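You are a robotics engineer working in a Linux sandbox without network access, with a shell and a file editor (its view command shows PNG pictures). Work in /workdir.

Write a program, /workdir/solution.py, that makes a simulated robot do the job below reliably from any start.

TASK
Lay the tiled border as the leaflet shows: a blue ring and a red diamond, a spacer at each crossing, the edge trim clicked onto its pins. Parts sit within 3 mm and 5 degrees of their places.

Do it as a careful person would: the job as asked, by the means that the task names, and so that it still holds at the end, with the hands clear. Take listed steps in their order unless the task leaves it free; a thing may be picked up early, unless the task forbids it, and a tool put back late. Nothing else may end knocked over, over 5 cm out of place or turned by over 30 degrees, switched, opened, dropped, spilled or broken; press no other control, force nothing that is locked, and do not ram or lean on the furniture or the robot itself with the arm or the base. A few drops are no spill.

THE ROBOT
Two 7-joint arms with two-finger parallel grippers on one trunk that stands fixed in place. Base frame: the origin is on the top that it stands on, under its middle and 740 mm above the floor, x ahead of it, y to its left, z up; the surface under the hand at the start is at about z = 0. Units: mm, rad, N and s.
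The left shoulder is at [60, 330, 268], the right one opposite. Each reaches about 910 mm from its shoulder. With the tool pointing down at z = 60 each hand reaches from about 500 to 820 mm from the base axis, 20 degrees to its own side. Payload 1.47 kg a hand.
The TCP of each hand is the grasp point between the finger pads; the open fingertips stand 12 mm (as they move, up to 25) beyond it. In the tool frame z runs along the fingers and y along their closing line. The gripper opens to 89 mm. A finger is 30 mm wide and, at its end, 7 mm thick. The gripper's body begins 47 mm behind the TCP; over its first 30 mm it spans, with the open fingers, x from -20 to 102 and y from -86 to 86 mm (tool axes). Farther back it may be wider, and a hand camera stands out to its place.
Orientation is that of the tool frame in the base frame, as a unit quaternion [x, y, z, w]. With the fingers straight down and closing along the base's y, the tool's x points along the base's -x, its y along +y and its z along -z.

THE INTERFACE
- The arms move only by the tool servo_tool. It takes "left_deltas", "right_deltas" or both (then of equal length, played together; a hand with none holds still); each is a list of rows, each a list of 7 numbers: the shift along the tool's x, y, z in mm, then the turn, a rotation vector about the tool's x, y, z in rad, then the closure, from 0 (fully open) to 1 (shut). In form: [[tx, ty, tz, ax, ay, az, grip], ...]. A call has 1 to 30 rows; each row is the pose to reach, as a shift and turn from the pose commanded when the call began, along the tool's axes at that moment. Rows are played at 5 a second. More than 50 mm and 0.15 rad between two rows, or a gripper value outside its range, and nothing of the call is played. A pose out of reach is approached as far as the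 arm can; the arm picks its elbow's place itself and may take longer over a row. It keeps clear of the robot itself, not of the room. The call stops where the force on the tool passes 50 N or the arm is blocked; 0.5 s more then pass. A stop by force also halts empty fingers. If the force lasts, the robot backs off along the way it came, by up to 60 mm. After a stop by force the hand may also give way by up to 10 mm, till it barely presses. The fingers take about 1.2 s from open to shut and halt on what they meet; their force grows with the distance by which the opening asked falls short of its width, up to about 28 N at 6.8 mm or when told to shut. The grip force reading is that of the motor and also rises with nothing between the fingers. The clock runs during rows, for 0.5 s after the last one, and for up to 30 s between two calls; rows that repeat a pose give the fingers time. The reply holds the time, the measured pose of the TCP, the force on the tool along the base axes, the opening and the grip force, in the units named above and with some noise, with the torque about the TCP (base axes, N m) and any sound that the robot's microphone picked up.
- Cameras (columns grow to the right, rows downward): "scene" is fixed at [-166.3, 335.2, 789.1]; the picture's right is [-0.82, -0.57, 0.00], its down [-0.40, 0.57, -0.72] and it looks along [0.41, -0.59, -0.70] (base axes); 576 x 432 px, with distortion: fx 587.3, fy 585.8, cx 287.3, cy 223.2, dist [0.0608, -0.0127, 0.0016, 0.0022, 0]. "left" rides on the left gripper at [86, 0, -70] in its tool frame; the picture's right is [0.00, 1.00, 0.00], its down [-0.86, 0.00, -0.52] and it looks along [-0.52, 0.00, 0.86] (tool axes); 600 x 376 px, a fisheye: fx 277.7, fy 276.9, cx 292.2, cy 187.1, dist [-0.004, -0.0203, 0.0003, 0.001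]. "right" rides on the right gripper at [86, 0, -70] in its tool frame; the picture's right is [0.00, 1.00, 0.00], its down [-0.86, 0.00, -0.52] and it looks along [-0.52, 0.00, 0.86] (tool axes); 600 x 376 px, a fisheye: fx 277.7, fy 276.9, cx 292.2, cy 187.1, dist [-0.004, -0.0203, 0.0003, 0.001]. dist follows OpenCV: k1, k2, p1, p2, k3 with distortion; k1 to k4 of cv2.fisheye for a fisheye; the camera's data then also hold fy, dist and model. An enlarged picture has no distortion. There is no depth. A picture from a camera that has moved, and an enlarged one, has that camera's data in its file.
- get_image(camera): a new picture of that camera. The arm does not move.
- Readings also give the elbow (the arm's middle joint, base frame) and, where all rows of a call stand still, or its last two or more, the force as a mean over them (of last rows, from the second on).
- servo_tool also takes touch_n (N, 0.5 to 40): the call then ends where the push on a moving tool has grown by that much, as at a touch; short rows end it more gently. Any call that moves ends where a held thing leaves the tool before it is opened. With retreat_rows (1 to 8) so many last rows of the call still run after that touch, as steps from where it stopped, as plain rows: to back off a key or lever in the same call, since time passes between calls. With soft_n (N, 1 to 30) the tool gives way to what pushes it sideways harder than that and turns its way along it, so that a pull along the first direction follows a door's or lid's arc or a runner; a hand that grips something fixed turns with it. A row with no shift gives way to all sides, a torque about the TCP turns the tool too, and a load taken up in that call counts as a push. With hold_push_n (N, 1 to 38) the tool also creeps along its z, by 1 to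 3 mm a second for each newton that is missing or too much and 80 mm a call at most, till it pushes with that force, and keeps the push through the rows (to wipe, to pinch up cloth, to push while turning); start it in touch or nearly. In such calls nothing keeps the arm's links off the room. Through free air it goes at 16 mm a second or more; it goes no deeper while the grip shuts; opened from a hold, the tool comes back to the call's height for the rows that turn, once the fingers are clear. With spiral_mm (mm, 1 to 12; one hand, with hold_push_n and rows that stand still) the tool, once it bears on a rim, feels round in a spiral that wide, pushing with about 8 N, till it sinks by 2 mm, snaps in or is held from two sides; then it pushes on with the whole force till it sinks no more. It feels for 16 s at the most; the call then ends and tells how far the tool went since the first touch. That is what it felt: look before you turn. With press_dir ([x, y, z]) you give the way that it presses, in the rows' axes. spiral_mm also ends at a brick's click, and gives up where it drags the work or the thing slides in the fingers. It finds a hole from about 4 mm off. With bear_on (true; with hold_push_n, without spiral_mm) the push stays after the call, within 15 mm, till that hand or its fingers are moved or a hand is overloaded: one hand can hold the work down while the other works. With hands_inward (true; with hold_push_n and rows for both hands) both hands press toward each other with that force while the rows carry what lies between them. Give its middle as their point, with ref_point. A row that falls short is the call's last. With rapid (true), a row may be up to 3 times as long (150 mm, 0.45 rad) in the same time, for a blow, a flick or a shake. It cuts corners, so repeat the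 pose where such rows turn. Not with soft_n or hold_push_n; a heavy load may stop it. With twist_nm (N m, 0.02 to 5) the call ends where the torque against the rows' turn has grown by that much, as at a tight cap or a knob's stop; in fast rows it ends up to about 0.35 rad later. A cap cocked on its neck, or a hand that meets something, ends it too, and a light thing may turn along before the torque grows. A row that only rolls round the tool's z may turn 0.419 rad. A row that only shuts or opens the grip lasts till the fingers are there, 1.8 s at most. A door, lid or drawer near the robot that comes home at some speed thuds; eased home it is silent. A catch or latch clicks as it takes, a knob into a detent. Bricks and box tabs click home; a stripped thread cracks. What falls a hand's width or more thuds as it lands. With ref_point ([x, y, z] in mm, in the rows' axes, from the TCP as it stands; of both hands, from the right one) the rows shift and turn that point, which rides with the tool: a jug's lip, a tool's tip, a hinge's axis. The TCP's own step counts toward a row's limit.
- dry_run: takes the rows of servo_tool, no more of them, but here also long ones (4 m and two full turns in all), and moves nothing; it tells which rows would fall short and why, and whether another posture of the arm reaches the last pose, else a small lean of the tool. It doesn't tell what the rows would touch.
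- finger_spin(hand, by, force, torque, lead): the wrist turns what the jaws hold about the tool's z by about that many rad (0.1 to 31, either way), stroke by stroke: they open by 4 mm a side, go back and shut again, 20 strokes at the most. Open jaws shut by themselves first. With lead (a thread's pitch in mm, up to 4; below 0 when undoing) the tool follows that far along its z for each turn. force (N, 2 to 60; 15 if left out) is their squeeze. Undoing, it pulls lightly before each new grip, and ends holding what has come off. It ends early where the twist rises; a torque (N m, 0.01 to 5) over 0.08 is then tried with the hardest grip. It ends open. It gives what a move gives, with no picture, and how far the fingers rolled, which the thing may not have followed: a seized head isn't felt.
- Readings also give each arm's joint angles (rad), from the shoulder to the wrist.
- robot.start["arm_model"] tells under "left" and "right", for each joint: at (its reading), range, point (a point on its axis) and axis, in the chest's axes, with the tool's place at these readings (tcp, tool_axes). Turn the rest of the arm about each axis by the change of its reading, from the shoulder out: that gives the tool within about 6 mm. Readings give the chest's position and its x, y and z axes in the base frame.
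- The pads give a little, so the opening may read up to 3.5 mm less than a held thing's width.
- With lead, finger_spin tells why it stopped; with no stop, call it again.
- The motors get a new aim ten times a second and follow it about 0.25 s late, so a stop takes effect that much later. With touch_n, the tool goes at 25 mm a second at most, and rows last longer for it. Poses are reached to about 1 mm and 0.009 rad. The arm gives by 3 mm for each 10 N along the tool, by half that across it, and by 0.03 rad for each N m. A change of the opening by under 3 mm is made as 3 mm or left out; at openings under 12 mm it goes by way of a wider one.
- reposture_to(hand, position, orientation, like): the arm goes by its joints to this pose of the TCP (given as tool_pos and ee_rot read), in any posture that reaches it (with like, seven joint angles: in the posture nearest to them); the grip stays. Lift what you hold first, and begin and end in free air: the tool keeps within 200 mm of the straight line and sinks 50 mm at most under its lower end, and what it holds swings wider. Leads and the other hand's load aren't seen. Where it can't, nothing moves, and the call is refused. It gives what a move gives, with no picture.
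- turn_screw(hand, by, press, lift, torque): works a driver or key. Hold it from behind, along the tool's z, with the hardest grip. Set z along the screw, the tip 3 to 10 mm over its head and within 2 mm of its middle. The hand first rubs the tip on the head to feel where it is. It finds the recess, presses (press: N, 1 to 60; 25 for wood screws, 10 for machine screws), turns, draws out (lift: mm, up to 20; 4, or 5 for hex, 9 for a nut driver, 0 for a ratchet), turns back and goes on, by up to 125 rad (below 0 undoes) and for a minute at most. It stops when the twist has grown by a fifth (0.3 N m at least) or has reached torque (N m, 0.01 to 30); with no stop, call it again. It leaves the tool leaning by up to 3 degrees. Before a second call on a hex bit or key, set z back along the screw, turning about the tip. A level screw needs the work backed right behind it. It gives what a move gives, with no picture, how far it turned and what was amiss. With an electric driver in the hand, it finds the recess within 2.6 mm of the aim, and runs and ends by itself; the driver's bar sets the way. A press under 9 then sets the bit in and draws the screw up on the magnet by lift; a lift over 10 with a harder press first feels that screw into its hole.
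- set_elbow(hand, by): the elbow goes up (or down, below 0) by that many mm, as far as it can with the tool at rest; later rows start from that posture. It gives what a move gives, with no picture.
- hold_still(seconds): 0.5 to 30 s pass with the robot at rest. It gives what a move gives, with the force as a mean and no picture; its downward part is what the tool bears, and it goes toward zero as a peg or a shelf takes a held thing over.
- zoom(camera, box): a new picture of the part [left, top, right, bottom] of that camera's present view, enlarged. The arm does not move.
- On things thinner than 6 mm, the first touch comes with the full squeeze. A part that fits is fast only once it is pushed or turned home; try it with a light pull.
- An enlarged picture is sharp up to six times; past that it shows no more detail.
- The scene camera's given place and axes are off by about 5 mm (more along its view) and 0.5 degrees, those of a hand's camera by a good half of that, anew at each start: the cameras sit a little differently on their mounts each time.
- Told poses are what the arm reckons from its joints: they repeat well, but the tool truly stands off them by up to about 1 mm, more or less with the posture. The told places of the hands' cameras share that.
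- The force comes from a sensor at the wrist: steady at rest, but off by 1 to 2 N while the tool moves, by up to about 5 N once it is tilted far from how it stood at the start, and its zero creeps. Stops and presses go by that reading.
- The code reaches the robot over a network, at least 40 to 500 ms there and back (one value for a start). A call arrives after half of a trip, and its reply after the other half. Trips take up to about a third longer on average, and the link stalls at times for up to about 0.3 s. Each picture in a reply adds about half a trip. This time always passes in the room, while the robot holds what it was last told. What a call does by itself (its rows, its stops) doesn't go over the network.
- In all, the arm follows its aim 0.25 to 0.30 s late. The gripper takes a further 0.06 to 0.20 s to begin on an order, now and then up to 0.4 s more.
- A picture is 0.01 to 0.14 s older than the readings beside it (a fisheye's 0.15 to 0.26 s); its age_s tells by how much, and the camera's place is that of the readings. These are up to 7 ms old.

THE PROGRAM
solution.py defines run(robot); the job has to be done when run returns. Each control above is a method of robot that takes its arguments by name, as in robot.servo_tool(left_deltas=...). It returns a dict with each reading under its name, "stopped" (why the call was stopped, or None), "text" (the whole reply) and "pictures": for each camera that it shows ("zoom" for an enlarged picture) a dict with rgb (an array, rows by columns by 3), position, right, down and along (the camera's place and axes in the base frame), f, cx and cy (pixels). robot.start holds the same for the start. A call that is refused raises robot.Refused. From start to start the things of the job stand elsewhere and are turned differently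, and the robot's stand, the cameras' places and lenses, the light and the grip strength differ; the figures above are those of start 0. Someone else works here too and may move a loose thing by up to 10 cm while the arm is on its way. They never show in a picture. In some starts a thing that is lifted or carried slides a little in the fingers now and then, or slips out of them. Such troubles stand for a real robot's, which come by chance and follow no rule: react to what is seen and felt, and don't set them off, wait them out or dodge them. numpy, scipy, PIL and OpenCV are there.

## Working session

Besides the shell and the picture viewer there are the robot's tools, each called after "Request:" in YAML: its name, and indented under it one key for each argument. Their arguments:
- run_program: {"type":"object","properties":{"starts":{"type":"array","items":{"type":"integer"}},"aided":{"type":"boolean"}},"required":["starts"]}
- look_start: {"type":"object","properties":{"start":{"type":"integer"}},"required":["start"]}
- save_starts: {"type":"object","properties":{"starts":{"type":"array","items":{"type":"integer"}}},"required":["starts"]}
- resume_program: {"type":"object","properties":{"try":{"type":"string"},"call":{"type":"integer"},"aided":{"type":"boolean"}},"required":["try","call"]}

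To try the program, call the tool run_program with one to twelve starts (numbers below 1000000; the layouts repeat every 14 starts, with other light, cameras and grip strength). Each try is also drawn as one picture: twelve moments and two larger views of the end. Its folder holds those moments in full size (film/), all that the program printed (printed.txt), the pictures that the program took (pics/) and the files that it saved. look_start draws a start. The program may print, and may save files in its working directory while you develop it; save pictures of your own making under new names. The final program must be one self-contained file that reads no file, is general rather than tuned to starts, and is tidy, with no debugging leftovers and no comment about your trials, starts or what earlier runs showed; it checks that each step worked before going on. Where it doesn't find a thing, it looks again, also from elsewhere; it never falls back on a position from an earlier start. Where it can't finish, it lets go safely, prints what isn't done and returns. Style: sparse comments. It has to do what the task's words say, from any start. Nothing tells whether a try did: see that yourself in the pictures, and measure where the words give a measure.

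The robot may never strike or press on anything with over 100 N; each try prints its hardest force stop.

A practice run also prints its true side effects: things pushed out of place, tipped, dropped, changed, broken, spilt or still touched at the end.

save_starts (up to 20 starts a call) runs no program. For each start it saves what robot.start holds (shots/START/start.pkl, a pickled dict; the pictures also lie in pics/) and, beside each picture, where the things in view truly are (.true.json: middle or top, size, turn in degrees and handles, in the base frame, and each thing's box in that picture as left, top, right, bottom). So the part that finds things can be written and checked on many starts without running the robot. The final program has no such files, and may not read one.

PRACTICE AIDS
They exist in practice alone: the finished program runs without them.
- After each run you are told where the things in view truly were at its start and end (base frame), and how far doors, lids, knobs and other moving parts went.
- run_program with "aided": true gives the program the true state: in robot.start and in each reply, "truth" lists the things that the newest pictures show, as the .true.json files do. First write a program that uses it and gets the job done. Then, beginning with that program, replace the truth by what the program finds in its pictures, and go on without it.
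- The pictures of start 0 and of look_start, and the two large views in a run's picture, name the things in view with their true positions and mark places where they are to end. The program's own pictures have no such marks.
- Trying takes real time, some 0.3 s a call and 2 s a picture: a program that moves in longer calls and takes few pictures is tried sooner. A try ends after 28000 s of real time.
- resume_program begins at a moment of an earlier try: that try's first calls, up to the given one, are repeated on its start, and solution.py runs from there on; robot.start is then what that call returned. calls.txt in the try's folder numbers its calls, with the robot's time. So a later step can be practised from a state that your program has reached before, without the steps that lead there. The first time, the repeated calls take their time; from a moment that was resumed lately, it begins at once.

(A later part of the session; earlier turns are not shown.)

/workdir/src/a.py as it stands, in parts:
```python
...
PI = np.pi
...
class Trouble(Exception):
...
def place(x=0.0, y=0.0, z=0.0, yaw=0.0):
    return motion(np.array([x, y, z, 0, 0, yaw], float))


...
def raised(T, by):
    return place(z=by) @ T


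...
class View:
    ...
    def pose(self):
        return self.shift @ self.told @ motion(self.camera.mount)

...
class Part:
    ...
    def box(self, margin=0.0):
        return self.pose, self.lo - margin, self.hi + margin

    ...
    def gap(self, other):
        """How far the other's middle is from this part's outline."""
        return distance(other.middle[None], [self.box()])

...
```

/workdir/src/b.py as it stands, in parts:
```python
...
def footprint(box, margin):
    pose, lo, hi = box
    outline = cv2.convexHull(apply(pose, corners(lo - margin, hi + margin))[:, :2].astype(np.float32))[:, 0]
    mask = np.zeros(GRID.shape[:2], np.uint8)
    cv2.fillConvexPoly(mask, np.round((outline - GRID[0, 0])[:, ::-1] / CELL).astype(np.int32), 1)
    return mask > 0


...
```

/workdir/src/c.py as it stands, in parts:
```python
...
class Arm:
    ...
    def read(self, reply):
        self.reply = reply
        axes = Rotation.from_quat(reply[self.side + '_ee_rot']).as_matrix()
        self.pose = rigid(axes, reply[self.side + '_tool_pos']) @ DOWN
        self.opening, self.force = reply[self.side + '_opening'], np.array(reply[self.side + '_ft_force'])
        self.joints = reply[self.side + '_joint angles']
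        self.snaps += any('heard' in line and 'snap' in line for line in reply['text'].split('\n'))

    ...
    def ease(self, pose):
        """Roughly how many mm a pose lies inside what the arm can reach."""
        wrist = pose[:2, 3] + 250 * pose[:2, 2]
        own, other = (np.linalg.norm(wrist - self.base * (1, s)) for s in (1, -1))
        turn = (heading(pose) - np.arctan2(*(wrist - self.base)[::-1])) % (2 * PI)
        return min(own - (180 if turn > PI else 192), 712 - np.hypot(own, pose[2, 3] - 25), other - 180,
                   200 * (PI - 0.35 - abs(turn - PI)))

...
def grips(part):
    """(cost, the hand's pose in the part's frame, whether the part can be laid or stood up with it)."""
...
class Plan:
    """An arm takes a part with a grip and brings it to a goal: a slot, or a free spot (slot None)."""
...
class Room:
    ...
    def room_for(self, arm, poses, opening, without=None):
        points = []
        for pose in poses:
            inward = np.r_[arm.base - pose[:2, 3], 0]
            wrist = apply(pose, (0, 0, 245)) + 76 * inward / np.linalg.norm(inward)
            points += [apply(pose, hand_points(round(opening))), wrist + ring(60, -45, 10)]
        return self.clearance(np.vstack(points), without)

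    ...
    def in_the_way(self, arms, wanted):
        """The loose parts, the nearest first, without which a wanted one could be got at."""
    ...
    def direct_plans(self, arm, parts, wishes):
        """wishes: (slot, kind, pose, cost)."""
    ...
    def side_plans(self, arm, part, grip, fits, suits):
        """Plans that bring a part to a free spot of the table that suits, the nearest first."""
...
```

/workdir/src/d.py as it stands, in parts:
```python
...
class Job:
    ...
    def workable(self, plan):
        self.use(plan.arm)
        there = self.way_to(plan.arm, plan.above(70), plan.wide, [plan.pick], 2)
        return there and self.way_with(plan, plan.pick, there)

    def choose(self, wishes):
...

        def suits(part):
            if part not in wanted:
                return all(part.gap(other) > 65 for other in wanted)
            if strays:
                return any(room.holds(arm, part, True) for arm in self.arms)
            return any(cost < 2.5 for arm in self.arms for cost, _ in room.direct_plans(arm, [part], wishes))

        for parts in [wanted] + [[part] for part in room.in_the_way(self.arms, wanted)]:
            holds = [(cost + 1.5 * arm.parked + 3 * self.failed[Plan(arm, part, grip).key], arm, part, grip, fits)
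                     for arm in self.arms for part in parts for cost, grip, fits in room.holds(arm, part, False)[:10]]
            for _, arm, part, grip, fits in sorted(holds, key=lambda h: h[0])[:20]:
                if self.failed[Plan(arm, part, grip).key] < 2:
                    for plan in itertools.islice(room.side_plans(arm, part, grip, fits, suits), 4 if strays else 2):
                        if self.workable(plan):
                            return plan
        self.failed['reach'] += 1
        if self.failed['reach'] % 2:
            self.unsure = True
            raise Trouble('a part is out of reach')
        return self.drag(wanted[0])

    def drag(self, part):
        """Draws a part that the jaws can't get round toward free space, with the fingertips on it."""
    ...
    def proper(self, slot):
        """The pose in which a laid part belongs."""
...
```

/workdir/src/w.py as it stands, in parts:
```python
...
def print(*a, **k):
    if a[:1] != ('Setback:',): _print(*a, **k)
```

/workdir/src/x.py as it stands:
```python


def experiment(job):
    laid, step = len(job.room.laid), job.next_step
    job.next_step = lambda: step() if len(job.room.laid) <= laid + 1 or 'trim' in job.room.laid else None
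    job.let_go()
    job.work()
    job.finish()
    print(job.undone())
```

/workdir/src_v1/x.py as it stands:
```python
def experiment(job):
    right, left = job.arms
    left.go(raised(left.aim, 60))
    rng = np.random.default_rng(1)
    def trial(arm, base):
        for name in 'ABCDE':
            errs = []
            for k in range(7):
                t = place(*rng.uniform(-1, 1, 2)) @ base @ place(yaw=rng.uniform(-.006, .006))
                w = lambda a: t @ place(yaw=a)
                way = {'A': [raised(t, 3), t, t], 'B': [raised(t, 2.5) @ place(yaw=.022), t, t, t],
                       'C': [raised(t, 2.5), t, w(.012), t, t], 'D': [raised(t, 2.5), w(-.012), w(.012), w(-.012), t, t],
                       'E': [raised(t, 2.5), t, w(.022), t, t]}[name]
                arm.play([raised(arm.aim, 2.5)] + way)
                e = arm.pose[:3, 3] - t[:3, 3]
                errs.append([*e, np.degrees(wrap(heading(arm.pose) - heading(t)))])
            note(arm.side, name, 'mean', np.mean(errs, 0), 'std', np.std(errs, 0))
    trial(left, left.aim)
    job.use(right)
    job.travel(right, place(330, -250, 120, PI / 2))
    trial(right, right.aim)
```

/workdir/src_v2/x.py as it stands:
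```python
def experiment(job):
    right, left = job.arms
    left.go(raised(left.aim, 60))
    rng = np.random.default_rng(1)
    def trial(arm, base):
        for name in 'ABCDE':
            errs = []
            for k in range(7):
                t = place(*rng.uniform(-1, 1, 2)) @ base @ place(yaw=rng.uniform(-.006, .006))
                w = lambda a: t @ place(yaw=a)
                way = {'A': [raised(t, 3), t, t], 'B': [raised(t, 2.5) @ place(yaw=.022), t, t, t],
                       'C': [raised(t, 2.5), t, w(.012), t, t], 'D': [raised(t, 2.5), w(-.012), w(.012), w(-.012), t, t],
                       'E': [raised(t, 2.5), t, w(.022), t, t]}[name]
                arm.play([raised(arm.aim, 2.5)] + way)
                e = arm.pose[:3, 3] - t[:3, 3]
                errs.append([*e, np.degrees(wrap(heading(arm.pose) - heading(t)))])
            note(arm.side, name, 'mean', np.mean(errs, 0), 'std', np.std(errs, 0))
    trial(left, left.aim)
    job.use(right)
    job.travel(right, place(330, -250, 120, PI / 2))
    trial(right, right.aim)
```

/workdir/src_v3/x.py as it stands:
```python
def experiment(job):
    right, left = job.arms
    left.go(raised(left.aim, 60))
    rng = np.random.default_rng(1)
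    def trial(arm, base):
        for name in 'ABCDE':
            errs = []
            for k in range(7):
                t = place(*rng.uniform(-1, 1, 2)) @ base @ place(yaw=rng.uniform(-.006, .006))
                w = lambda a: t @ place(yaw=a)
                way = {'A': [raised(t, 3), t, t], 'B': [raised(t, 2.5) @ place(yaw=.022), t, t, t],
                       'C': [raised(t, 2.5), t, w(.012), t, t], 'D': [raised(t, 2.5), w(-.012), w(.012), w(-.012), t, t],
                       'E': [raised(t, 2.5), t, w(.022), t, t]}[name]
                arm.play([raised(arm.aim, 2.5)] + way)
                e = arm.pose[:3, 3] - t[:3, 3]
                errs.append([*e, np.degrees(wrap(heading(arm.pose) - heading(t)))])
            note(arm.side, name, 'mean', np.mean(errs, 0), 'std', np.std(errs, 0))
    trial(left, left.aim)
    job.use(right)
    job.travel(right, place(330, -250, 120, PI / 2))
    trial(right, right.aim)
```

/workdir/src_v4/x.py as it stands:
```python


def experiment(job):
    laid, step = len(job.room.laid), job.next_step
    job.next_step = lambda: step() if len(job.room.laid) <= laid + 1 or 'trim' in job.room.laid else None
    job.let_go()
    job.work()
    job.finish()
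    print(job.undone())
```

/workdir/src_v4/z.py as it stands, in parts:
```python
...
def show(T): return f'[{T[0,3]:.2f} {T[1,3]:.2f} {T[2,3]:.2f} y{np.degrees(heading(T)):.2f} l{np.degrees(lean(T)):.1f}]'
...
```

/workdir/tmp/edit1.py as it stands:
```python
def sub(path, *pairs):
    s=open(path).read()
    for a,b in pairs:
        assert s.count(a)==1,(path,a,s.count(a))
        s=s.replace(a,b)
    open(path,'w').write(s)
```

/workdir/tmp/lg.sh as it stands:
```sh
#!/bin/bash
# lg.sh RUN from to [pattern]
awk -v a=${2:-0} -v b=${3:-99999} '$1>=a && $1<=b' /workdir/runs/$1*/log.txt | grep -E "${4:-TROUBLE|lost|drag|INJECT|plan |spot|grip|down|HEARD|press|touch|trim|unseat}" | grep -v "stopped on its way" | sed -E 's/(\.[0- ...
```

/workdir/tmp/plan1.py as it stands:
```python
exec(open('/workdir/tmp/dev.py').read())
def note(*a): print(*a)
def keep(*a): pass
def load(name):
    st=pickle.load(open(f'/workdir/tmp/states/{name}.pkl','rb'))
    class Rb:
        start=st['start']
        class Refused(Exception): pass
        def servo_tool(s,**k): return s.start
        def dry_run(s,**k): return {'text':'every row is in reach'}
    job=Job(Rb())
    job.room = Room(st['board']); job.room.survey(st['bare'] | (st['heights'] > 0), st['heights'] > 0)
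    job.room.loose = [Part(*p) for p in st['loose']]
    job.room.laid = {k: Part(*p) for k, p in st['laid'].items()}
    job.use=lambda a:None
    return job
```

```bash
cd /workdir && tmp/lg.sh 041_start62 540 720 "TROUBLE|lost|drag|plan |spot|INJECT|stock|inspect|spacer \[" | head -40; echo; tmp/lg.sh 041_start67 800 1500 "TROUBLE|lost trim .*\[|drag|plan |INJECT|touch|unseat" | head -60
```

```text
572 TROUBLE a place is out of reach 
591 stock s(219,-143) s(280,-546) s(300,-502) t(160,-282)
600 inspect (0, 0) [-0.2 -0.4 0.0 y0.1 l0.0] 0.8
600 inspect (0, 3) [-0.1 -0.5 0.0 y-0.0 l0.0] 0.9
600 inspect (0, 1) [-0.3 0.0 0.0 y0.2 l0.0] 0.9
600 inspect (0, 2) [0.0 -0.2 0.0 y-0.1 l0.0] 0.9
600 inspect (1, 3) [-0.3 0.0 0.0 y0.1 l0.0] 1.0
600 inspect (1, 0) [0.2 -0.1 0.0 y-0.0 l0.0] 0.9
600 inspect (1, 1) [-0.0 0.3 0.0 y-0.4 l0.0] 1.0
600 inspect (1, 2) [0.3 0.1 0.0 y-0.1 l0.0] 1.0
602 plan right spacer [219.2 -143.3 25.5 y0.0 l0.0] pick [214.3 -138.4 40.9 y135.0 l0.0] -> 0 [303.8 -382.0 44.5 y-0.1 l0.0]
606 spot spacer [217.2 -143.9 25.5 y13.0 l0.0] 0.9 moved 2.1
608 plan right spacer [217.2 -143.9 25.5 y13.0 l0.0] pick [211.2 -140.2 40.9 y148.0 l0.0] -> 0 [303.8 -382.0 44.5 y-0.1 l0.0]
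611 spot spacer [217.2 -143.7 25.5 y12.8 l0.0] 1.0 moved 0.2
628 spacer [0.5 -53.2 43.3 y-0.4 l0.7] 0.9
630 plan right spacer [280.4 -546.4 25.5 y0.0 l0.0] pick [285.3 -541.4 40.9 y45.0 l0.0] -> 1 [303.9 -328.5 44.5 y-0.1 l0.0]
633 spot spacer [280.4 -546.3 25.5 y48.0 l0.0] 0.9 moved 0.1
635 plan right spacer [280.4 -546.3 25.5 y48.0 l0.0] pick [280.0 -539.3 40.9 y93.0 l0.0] -> 1 [303.9 -328.5 44.5 y-0.1 l0.0]
638 spot spacer [280.4 -546.2 25.5 y47.9 l0.0] 0.9 moved 0.1
647 INJECT spacer [303.8 -328.7 54.1 y0.0 l0.3]
657 lost spacer top 128 [303.5 -330.1 45.1 y-1.4 l3.0] 0.8
664 inspect (0, 0) [-0.2 -0.4 0.0 y0.0 l0.0] 0.8
664 inspect (0, 3) [-0.1 -0.5 0.0 y-0.0 l0.0] 0.9
664 inspect (0, 1) [-0.3 0.0 0.0 y0.2 l0.0] 0.9
664 inspect (0, 2) [0.0 -0.2 0.0 y-0.1 l0.0] 0.9
664 inspect (1, 3) [-0.3 0.1 0.0 y0.0 l0.0] 1.0
664 inspect (1, 0) [0.2 -0.2 0.0 y0.0 l0.0] 0.9
664 inspect (1, 1) [-0.0 0.3 0.0 y-0.4 l0.0] 1.0
664 inspect (1, 2) [0.3 0.1 0.0 y-0.1 l0.0] 1.0
664 inspect 0 [0.8 -0.4 0.3 y0.5 l0.6] 0.9
664 inspect 1 [0.1 -0.7 0.4 y-2.0 l1.7] 0.9
666 plan right spacer [299.9 -502.2 25.5 y0.0 l0.0] pick [304.9 -497.2 40.9 y45.0 l0.0] -> 2 [303.9 -274.9 44.5 y-0.1 l0.0]
670 spot spacer [299.9 -501.0 25.5 y0.1 l0.0] 0.9 moved 1.2
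682 spacer [0.2 53.2 42.6 y-0.0 l0.5] 1.0
682 TROUBLE a part is out of reach 
704 stock t(159,-282)
704 TROUBLE a place is out of reach 
704 TROUBLE a part is out of reach 

807 plan right trim [210.0 -441.9 14.0 y-166.3 l0.0] pick [215.9 -466.2 33.6 y-76.3 l0.0] -> None [243.5 -419.4 29.4 y162.1 l62.2]
827 lost trim side 40 [244.0 -421.4 30.3 y-22.3 l7.8] 0.7
829 plan right trim [244.0 -421.4 30.3 y-22.3 l7.8] pick [242.4 -423.6 49.8 y-112.3 l7.8] -> None [295.6 -42.5 29.4 y-161.7 l62.2]
856 lost trim side 42 [299.2 -43.4 29.2 y23.3 l7.9] 0.9
858 plan right trim [299.2 -43.4 29.2 y23.3 l7.9] pick [298.3 -40.9 48.7 y113.3 l7.9] -> None [243.5 -419.4 29.4 y162.1 l62.2]
880 lost trim side 40 [244.8 -422.6 29.9 y-22.5 l7.7] 0.7
882 plan right trim [244.8 -422.6 29.9 y-22.5 l7.7] pick [234.0 -447.8 46.1 y-112.5 l7.7] -> None [295.6 -42.5 29.4 y-161.7 l62.2]
904 lost trim side 42 [297.6 -43.0 29.1 y23.0 l8.0] 0.9
906 plan right trim [297.6 -43.0 29.1 y23.0 l8.0] pick [296.8 -40.4 48.6 y-66.9 l8.0] -> None [295.6 -42.5 29.4 y-161.7 l62.2]
927 lost trim top 16 [297.3 -42.7 30.9 y-156.6 l7.9] 0.9
929 plan right trim [297.3 -42.7 30.9 y23.4 l7.9] pick [286.5 -17.4 46.9 y113.4 l7.9] -> None [330.0 0.9 16.0 y46.3 l0.0]
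952 plan right trim [330.0 0.9 16.0 y46.3 l0.0] pick [330.0 0.9 35.6 y-43.6 l0.0] -> trim [246.6 -231.1 34.4 y0.2 l0.0]
971 lost trim side 42 [199.5 -235.9 12.6 y6.3 l1.6] 0.7
980 plan right trim [199.5 -235.9 14.0 y-173.6 l0.0] pick [194.0 -186.2 33.6 y-83.6 l0.0] -> None [243.5 -419.4 29.4 y162.1 l62.2]
1004 lost trim side 42 [228.8 -411.5 29.3 y-24.9 l8.2] 0.8
1006 plan right trim [228.8 -411.5 29.3 y155.1 l8.2] pick [217.7 -436.7 45.3 y-114.9 l8.2] -> None [243.5 -419.4 29.4 y162.1 l62.2]
1028 lost trim top 17 [244.8 -420.8 31.1 y-21.8 l7.9] 0.8
1030 plan right trim [244.8 -420.8 31.1 y-21.8 l7.9] pick [244.3 -423.4 50.6 y68.1 l7.9] -> None [240.0 -441.9 16.0 y29.6 l0.0]
1054 plan right trim [240.0 -441.9 16.0 y29.6 l0.0] pick [240.0 -441.9 35.6 y-60.3 l0.0] -> trim [246.6 -231.1 34.4 y0.2 l0.0]
1079 touch 0.6
1086 TROUBLE the trim does not click 
1091 touch 0.7
1107 unseat [242.7 -111.1 57.7 y-89.3 l0.1] 14.1
1108 TROUBLE the trim has to be laid anew 
1120 lost trim top 16 [245.5 -230.7 33.3 y-179.1 l1.9] 0.8
1122 plan left trim [245.5 -230.7 33.3 y0.8 l1.9] pick [244.8 -181.4 54.6 y90.8 l1.9] -> None [297.7 -41.7 29.4 y-161.7 l62.2]
1143 lost trim side 42 [298.5 -45.7 34.2 y24.2 l3.2] 0.8
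1145 plan left trim [298.5 -45.7 34.2 y-155.7 l3.2] pick [298.0 -44.8 53.8 y114.2 l3.2] -> None [340.7 -36.7 29.2 y175.4 l62.2]
1156 TROUBLE a part slipped from the fingers 
1165 lost trim side 42 [325.8 -33.1 33.2 y-3.2 l7.5] 0.8
1167 plan left trim [325.8 -33.1 33.2 y176.7 l7.5] pick [326.2 -30.6 52.7 y-93.2 l7.5] -> None [323.6 -36.8 29.2 y5.0 l62.2]
1174 TROUBLE the grip missed 
1182 lost trim side 42 [314.9 -34.5 28.3 y-2.3 l7.9] 0.9
1184 plan left trim [314.9 -34.5 28.3 y177.6 l7.9] pick [315.3 -31.8 47.8 y-92.3 l7.9] -> None [323.6 -36.8 29.2 y5.0 l62.2]
1205 lost trim top 17 [323.1 -38.1 32.2 y-179.6 l8.1] 0.8
1207 plan left trim [323.1 -38.1 32.2 y-179.6 l8.1] pick [323.1 -35.3 51.6 y90.3 l8.1] -> None [330.0 -28.5 16.0 y-128.0 l0.0]
1280 plan right trim [330.0 -28.5 16.0 y-128.0 l0.0] pick [330.0 -28.5 35.6 y141.9 l0.0] -> trim [246.6 -231.1 34.4 y0.2 l0.0]
1297 lost trim top 16 [332.4 -29.2 15.4 y-127.9 l0.3] 0.9
1306 plan right trim [332.4 -29.2 16.0 y52.0 l0.0] pick [332.4 -29.2 35.6 y-37.9 l0.0] -> trim [246.6 -231.1 34.4 y0.2 l0.0]
1330 touch 0.4
1337 TROUBLE the trim does not click 
1342 touch 0.5
1357 unseat [243.1 -110.0 56.8 y-89.9 l0.5] 14.1
1358 TROUBLE the trim has to be laid anew 
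1370 lost trim top 16 [246.8 -231.5 27.4 y0.2 l0.2] 0.8
1370 TROUBLE a part is out of reach 
1392 drag trim [246.8 -231.5 27.4 y-179.7 l0.2] [-24. 0. 0.]
1394 TROUBLE a part had to be drawn clear 
1406 lost trim top 16 [247.1 -229.5 26.8 y-179.8 l0.5] 0.7
1406 TROUBLE a part is out of reach 
1428 drag trim [247.1 -229.5 26.8 y-179.8 l0.5] [-24. 0. 0.]
1430 TROUBLE a part had to be drawn clear 
1438 lost trim top 16 [246.5 -229.6 27.4 y-179.3 l1.0] 0.7
```

```bash
cd /workdir && awk '$1>=560 && $1<=575 || $1>=680 && $1<=706' runs/041_start62/log.txt | cut -c1-220 | head -30; python3 tmp/state.py 041_start62 682 2>&1 | tail -1; cat > tmp/p1.py <<'E'
exec(open('/workdir/tmp/plan1.py').read())
job=load('041_start62_682'); room=job.room
part=room.loose[0]; print(show(part.pose))
for arm in job.arms:
    for c,g,f in grips(part):
        pick=part.pose@g
        if arm.ease(pick)>-12: print(arm.side,round(c,1),f,show(pick),round(arm.ease(pick)),round(room.room_for(arm,[pick],26,part),1))
im=np.dstack([room.covered*255,room.bare*120,room.bare*0]).astype(np.uint8)
for p in room.parts: im[footprint(p.box(),0)]=(0,0,255)
cv2.imwrite('/workdir/tmp/g1.png',cv2.resize(im[::-1,::-1],None,fx=1.5,fy=1.5))
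E
python3 tmp/p1.py | head -40
```

```text
560 dry right 5 right hand would fall short: row 1, 2, 3, 4, 5 (row 1: joint 1, 6, 7 at its end (1 is at the shoulder); short by 9.0 mm and 0.105 rad; another posture of the arm reaches the last pose)
561 dry right 4 right hand would fall short: row 1, 2, 3, 4 (row 1: joint 6, 7 at its end (1 is at the shoulder); short by 20.0 mm and 0.175 rad; another posture of the arm reaches the last pose)
562 dry right 5 right hand would fall short: row 1, 2, 3, 4, 5 (row 1: joint 6, 7 at its end (1 is at the shoulder); short by 20.0 mm and 0.175 rad; another posture of the arm reaches the last pose)
563 dry right 4 right hand would fall short: row 1, 2, 3, 4 (row 1: joint 6, 7 at its end (1 is at the shoulder); short by 14.0 mm and 0.122 rad; another posture of the arm reaches the last pose)
564 dry right 5 right hand would fall short: row 1, 2, 3, 4, 5 (row 1: joint 6, 7 at its end (1 is at the shoulder); short by 15.0 mm and 0.122 rad; another posture of the arm reaches the last pose)
565 dry right 3 right hand would fall short: row 2, 3 (row 2: joint 1, 6, 7 at its end (1 is at the shoulder); short by 25.0 mm and 0.175 rad; another posture of the arm reaches the last pose)
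566 dry right 4 right hand would fall short: row 2, 3, 4 (row 2: joint 1, 6, 7 at its end (1 is at the shoulder); short by 24.0 mm and 0.192 rad; another posture of the arm reaches the last pose)
567 dry right 3 right hand would fall short: row 2, 3 (row 2: joint 1, 7 at its end (1 is at the shoulder); short by 56.0 mm and 0.332 rad; another posture of the arm reaches the last pose)
568 dry right 4 right hand would fall short: row 2, 3, 4 (row 2: joint 1, 6, 7 at its end (1 is at the shoulder); short by 52.0 mm and 0.349 rad; another posture of the arm reaches the last pose)
569 dry right 3 right hand would fall short: row 2, 3 (row 2: joint 6, 7 at its end (1 is at the shoulder); short by 33.0 mm and 0.192 rad; another posture of the arm reaches the last pose)
570 dry right 4 right hand would fall short: row 2, 3, 4 (row 2: joint 6, 7 at its end (1 is at the shoulder); short by 32.0 mm and 0.209 rad; another posture of the arm reaches the last pose)
571 dry right 4 right hand would fall short: row 2, 3, 4 (row 2: joint 1, 6, 7 at its end (1 is at the shoulder); short by 37.0 mm and 0.175 rad; another posture of the arm reaches the last pose)
572 dry right 5 right hand would fall short: row 2, 3, 4, 5 (row 2: joint 1, 6, 7 at its end (1 is at the shoulder); short by 37.0 mm and 0.192 rad; another posture of the arm reaches the last pose)
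572 TROUBLE a place is out of reach 
682    study [0.17 0.67 0.09] 0.99/72 1.00/50 0.96/24 1.00/94 0.88/116 0.82/49 0.88/110
682    moved? [-26.77 80.29 28.00 y-89.94 l0.0] [-26.60 80.55 28.00 y-90.23 l0.0] 0.88 0.86
682    moved? [-26.56 26.81 28.00 y-0.11 l0.0] [-26.56 26.44 28.00 y-0.08 l0.0] 0.88 1.00
682   spacer [0.20 53.26 42.61 y-0.01 l0.5] 1.00
682 TROUBLE a part is out of reach 
695   elbow right [-103.  -322.9] [-32.9, -257.0, 541.0]
704 stock t(159,-282)
704   newly covered
704 TROUBLE a place is out of reach 
704 TROUBLE a part is out of reach 
041_start62 682 t 857.4 laid 11 loose ['trim'] carrying None lost None
[160.20 -282.23 16.00 yaw -8.48 lean 0.00]
right 1.8 False [161.47 -273.70 31.76 yaw 81.52 lean 20.05] -11 4.4
right 2.3 False [161.87 -270.97 32.21 yaw 81.52 lean 26.93] 16 10.0
right 2.3 False [165.15 -248.97 31.76 yaw 81.52 lean 20.05] 11 25.0
right 2.9 False [165.56 -246.24 32.21 yaw 81.52 lean 26.93] 12 24.6
right 2.9 False [158.19 -295.69 32.21 yaw 81.52 lean 26.93] -6 -4.0
right 3.0 False [168.31 -227.83 30.62 yaw 81.52 lean 11.46] -2 22.0
right 3.8 False [168.84 -224.25 31.76 yaw 81.52 lean 20.05] 14 21.5
right 4.4 False [169.25 -221.51 32.21 yaw 81.52 lean 26.93] 4 21.1
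right 4.8 False [170.96 -210.03 30.62 yaw 81.52 lean 11.46] 14 19.6
right 5.5 False [171.50 -206.44 31.76 yaw 81.52 lean 20.05] 8 19.1
right 6.1 False [171.90 -203.71 32.21 yaw 81.52 lean 26.93] -1 18.6
right 1.8 False [161.47 -273.70 31.76 yaw -98.48 lean 20.05] 1 4.4
right 2.3 False [161.87 -270.97 32.21 yaw -98.48 lean 26.93] 28 10.0
right 2.9 False [158.19 -295.69 32.21 yaw -98.48 lean 26.93] 6 -4.0
right 1.5 False [164.62 -252.56 30.62 yaw -98.48 lean 11.46] -11 21.2
right 2.3 False [165.15 -248.97 31.76 yaw -98.48 lean 20.05] 23 25.0
right 2.9 False [165.56 -246.24 32.21 yaw -98.48 lean 26.93] 51 24.6
right 3.0 False [168.31 -227.83 30.62 yaw -98.48 lean 11.46] 10 22.0
right 3.8 False [168.84 -224.25 31.76 yaw -98.48 lean 20.05] 46 21.5
right 4.4 False [169.25 -221.51 32.21 yaw -98.48 lean 26.93] 74 21.1
right 4.8 False [170.96 -210.03 30.62 yaw -98.48 lean 11.46] 26 19.6
right 5.5 False [171.50 -206.44 31.76 yaw -98.48 lean 20.05] 63 19.1
right 6.1 False [171.90 -203.71 32.21 yaw -98.48 lean 26.93] 91 18.6
left 1.8 False [161.47 -273.70 31.76 yaw 81.52 lean 20.05] 1 4.4
left 2.3 False [161.87 -270.97 32.21 yaw 81.52 lean 26.93] 28 10.0
left 1.5 False [164.62 -252.56 30.62 yaw 81.52 lean 11.46] -11 21.2
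left 2.3 False [165.15 -248.97 31.76 yaw 81.52 lean 20.05] 23 25.0
left 2.9 False [165.56 -246.24 32.21 yaw 81.52 lean 26.93] 51 24.6
left 2.9 False [158.19 -295.69 32.21 yaw 81.52 lean 26.93] 6 -4.0
left 3.0 False [168.31 -227.83 30.62 yaw 81.52 lean 11.46] 10 22.0
left 3.8 False [168.84 -224.25 31.76 yaw 81.52 lean 20.05] 46 21.5
left 4.4 False [169.25 -221.51 32.21 yaw 81.52 lean 26.93] 74 21.1
left 4.8 False [170.96 -210.03 30.62 yaw 81.52 lean 11.46] 26 19.6
left 5.5 False [171.50 -206.44 31.76 yaw 81.52 lean 20.05] 63 19.1
left 6.1 False [171.90 -203.71 32.21 yaw 81.52 lean 26.93] 91 18.6
left 1.8 False [161.47 -273.70 31.76 yaw -98.48 lean 20.05] 1 4.4
left 2.3 False [161.87 -270.97 32.21 yaw -98.48 lean 26.93] 7 10.0
left 2.9 False [158.19 -295.69 32.21 yaw -98.48 lean 26.93] 4 -4.0
left 1.5 False [164.62 -252.56 30.62 yaw -98.48 lean 11.46] -11 21.2
```

View /workdir/tmp/g1.png

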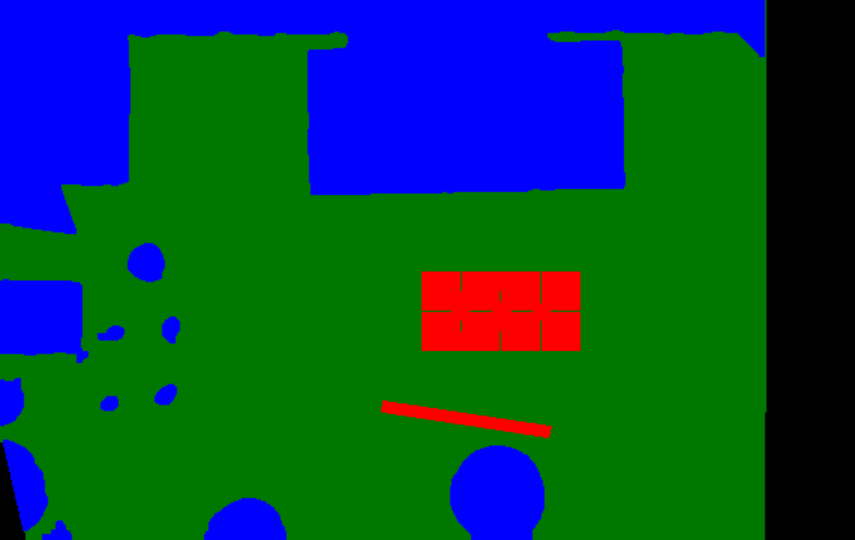

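```bash
cd /workdir && python3 - <<'E'
exec(open('tmp/edit1.py').read())
sub('src/d.py',("""        def suits(part):
            if part not in wanted:
                return all(part.gap(other) > 65 for other in wanted)
            if strays:
                return any(room.holds(arm, part, True) for arm in self.arms)
            return any(cost < 2.5 for arm in self.arms for cost, _ in room.direct_plans(arm, [part], wishes))

        for parts in [wanted] + [[part] for part in room.in_the_way(self.arms, wanted)]:
            holds = [(cost + 1.5 * arm.parked + 3 * self.failed[Plan(arm, part, grip).key], arm, part, grip, fits)
                     for arm in self.arms for part in parts for cost, grip, fits in room.holds(arm, part, False)[:10]]
            for _, arm, part, grip, fits in sorted(holds, key=lambda h: h[0])[:20]:
                if self.failed[Plan(arm, part, grip).key] < 2:
                    for plan in itertools.islice(room.side_plans(arm, part, grip, fits, suits), 4 if strays else 2):
                        if self.workable(plan):
                            return plan
        self.failed['reach'] += 1
        if self.failed['reach'] % 2:
            self.unsure = True
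            raise Trouble('a part is out of reach')
        return self.drag(wanted[0])
""","""        def can_be_laid(part, dearest):
            return any(cost < dearest + max(0, self.least_strain(wishes))
                       for arm in self.arms for cost, _ in room.direct_plans(arm, [part], wishes))

        if strays:
            aims = [(wanted, lambda part: any(room.holds(arm, part, True) for arm in self.arms))]
        else:
            aims = [(wanted, functools.partial(can_be_laid, dearest=dearest)) for dearest in (2.5, 7)]
        aims += [([part], lambda part: all(part.gap(other) > 65 for other in wanted))
                 for part in room.in_the_way(self.arms, wanted)]
        for parts, suits in aims:
            if plan := self.choose_aside(parts, suits):
                return plan
        self.failed['reach'] += 1
        if self.failed['reach'] % 2:
            self.unsure = True
            raise Trouble('a part is out of reach')
        return self.drag(wanted[0])

    def choose_aside(self, parts, suits):
        holds = [(cost + 1.5 * arm.parked + 3 * self.failed[Plan(arm, part, grip).key], arm, part, grip, fits)
                 for arm in self.arms for part in parts for cost, grip, fits in self.room.holds(arm, part, False)[:10]]
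        for _, arm, part, grip, fits in sorted(holds, key=lambda h: h[0])[:20]:
            if self.failed[Plan(arm, part, grip).key] < 2:
                for plan in itertools.islice(self.room.side_plans(arm, part, grip, fits, suits), 2 if part.ready else 4):
                    if self.workable(plan):
                        return plan
        return None
"""))
sub('src/d.py',("""            return any(cost < dearest + max(0, self.least_strain(wishes))
                       for arm in self.arms for cost, _ in room.direct_plans(arm, [part], wishes))
""","""            return any(cost < dearest for arm in self.arms for cost, _ in room.direct_plans(arm, [part], wishes))
"""),("for dearest in (2.5, 7)]","for dearest in (3.2, 7)]"))
E
cat > tmp/p1.py <<'E'
exec(open('/workdir/tmp/plan1.py').read())
import time
job=load('041_start62_682'); room=job.room
for dx in (0,-1,-2,-3,-4,-5,2):
    room.board=place(303.9+dx,-328.5); t=time.time()
    seat=raised(job.proper('trim'),6.4)
    print(dx,[(a.side,s,round(a.ease(seat@place(0,0,-5.5,y)@place(s)@place(z=25)))) for a in job.arms for y in (PI/2,-PI/2) for s in (0,50,68,-68) if a.ease(seat@place(0,0,-5.5,y)@place(s)@place(z=25))>-5])
E
python3 tmp/p1.py; grep -h "plan .*-> trim" runs/03[67]_start{48,54}/log.txt runs/041_start68/log.txt | cut -c1-200
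```

```text
0 [('right', 50, -1), ('right', 68, 5), ('right', -68, 4), ('right', 0, 4), ('right', 50, 11), ('right', 68, 16), ('right', -68, 17), ('left', 0, 4), ('left', 50, 11), ('left', 68, 17)]
-1 [('right', 50, -2), ('right', 68, 4), ('right', -68, 3), ('right', 0, 3), ('right', 50, 10), ('right', 68, 15), ('right', -68, 16), ('left', 0, 3), ('left', 50, 10), ('left', 68, 16)]
-2 [('right', 50, -2), ('right', 68, 3), ('right', -68, 2), ('right', 0, 2), ('right', 50, 9), ('right', 68, 14), ('right', -68, 15), ('left', 0, 2), ('left', 50, 10), ('left', 68, 15)]
-3 [('right', 50, -3), ('right', 68, 2), ('right', -68, 1), ('right', 0, 1), ('right', 50, 8), ('right', 68, 13), ('right', -68, 14), ('left', 0, 1), ('left', 50, 9), ('left', 68, 14)]
-4 [('right', 50, -4), ('right', 68, 1), ('right', -68, 0), ('right', 0, 0), ('right', 50, 7), ('right', 68, 12), ('right', -68, 13), ('left', 0, 0), ('left', 50, 8), ('left', 68, 13)]
-5 [('right', 68, 0), ('right', -68, -1), ('right', 0, -1), ('right', 50, 6), ('right', 68, 11), ('right', -68, 12), ('left', 0, -1), ('left', 50, 7), ('left', 68, 12)]
2 [('right', 50, 1), ('right', 68, 7), ('right', -68, 6), ('right', 0, 6), ('right', 50, 13), ('right', 68, 18), ('right', -68, 19), ('left', 0, 6), ('left', 50, 13), ('left', 68, 19)]
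642 plan right trim [170.32 -251.35 16.00 y-7.99 l0.0] pick [179.78 -184.01 35.64 y-97.99 l0.0] -> trim [246.15 -329.23 34.40 y0.15 l0.0]
699 plan right trim [190.86 -204.23 16.00 y6.91 l0.0] pick [184.84 -154.59 35.64 y-83.09 l0.0] -> trim [246.15 -329.23 34.40 y0.15 l0.0]
727 plan right trim [194.88 -203.37 16.00 y-174.18 l0.0] pick [189.81 -153.63 35.64 y95.82 l0.0] -> trim [246.15 -329.23 34.40 y0.15 l0.0]
851 plan right trim [153.83 -141.53 16.00 y7.00 l0.0] pick [153.83 -141.53 35.64 y-83.00 l0.0] -> trim [247.02 -330.37 34.40 y0.04 l0.0]
1356 plan right trim [330.00 -117.14 16.00 y47.23 l0.0] pick [330.00 -117.14 35.64 y-42.77 l0.0] -> trim [245.18 -328.83 34.40 y-0.06 l0.0]
```

```bash
cd /workdir && ls && cat build.sh && wc -l src/*.py
```

```text
__pycache__
build.sh
pics
runs
shots
solution.py
src
src_v1
src_v2
src_v3
src_v4
start0
tmp
#!/bin/bash
cd /workdir
if [ "$1" = final ]; then cat src/[abcd].py | grep -v '#DEV' > solution.py
elif [ "$1" = exp ]; then cat src/[abcd].py src/z.py src/state.py src/y.py src/x.py > solution.py
elif [ "$1" = drop ]; then cat src/[abcd].py src/z.py src/w.py > solution.py
elif [ "$1" = expdrop ]; then cat src/[abcd].py src/z.py src/w.py src/state.py src/y.py src/x.py > solution.py
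else cat src/[abcd].py src/z.py > solution.py; fi
python3 -m py_compile solution.py && wc -l solution.py
   437 src/a.py
   300 src/b.py
   440 src/c.py
   784 src/d.py
     1 src/state.py
    31 src/w.py
     9 src/x.py
    24 src/y.py
    34 src/z.py
  2060 total
```

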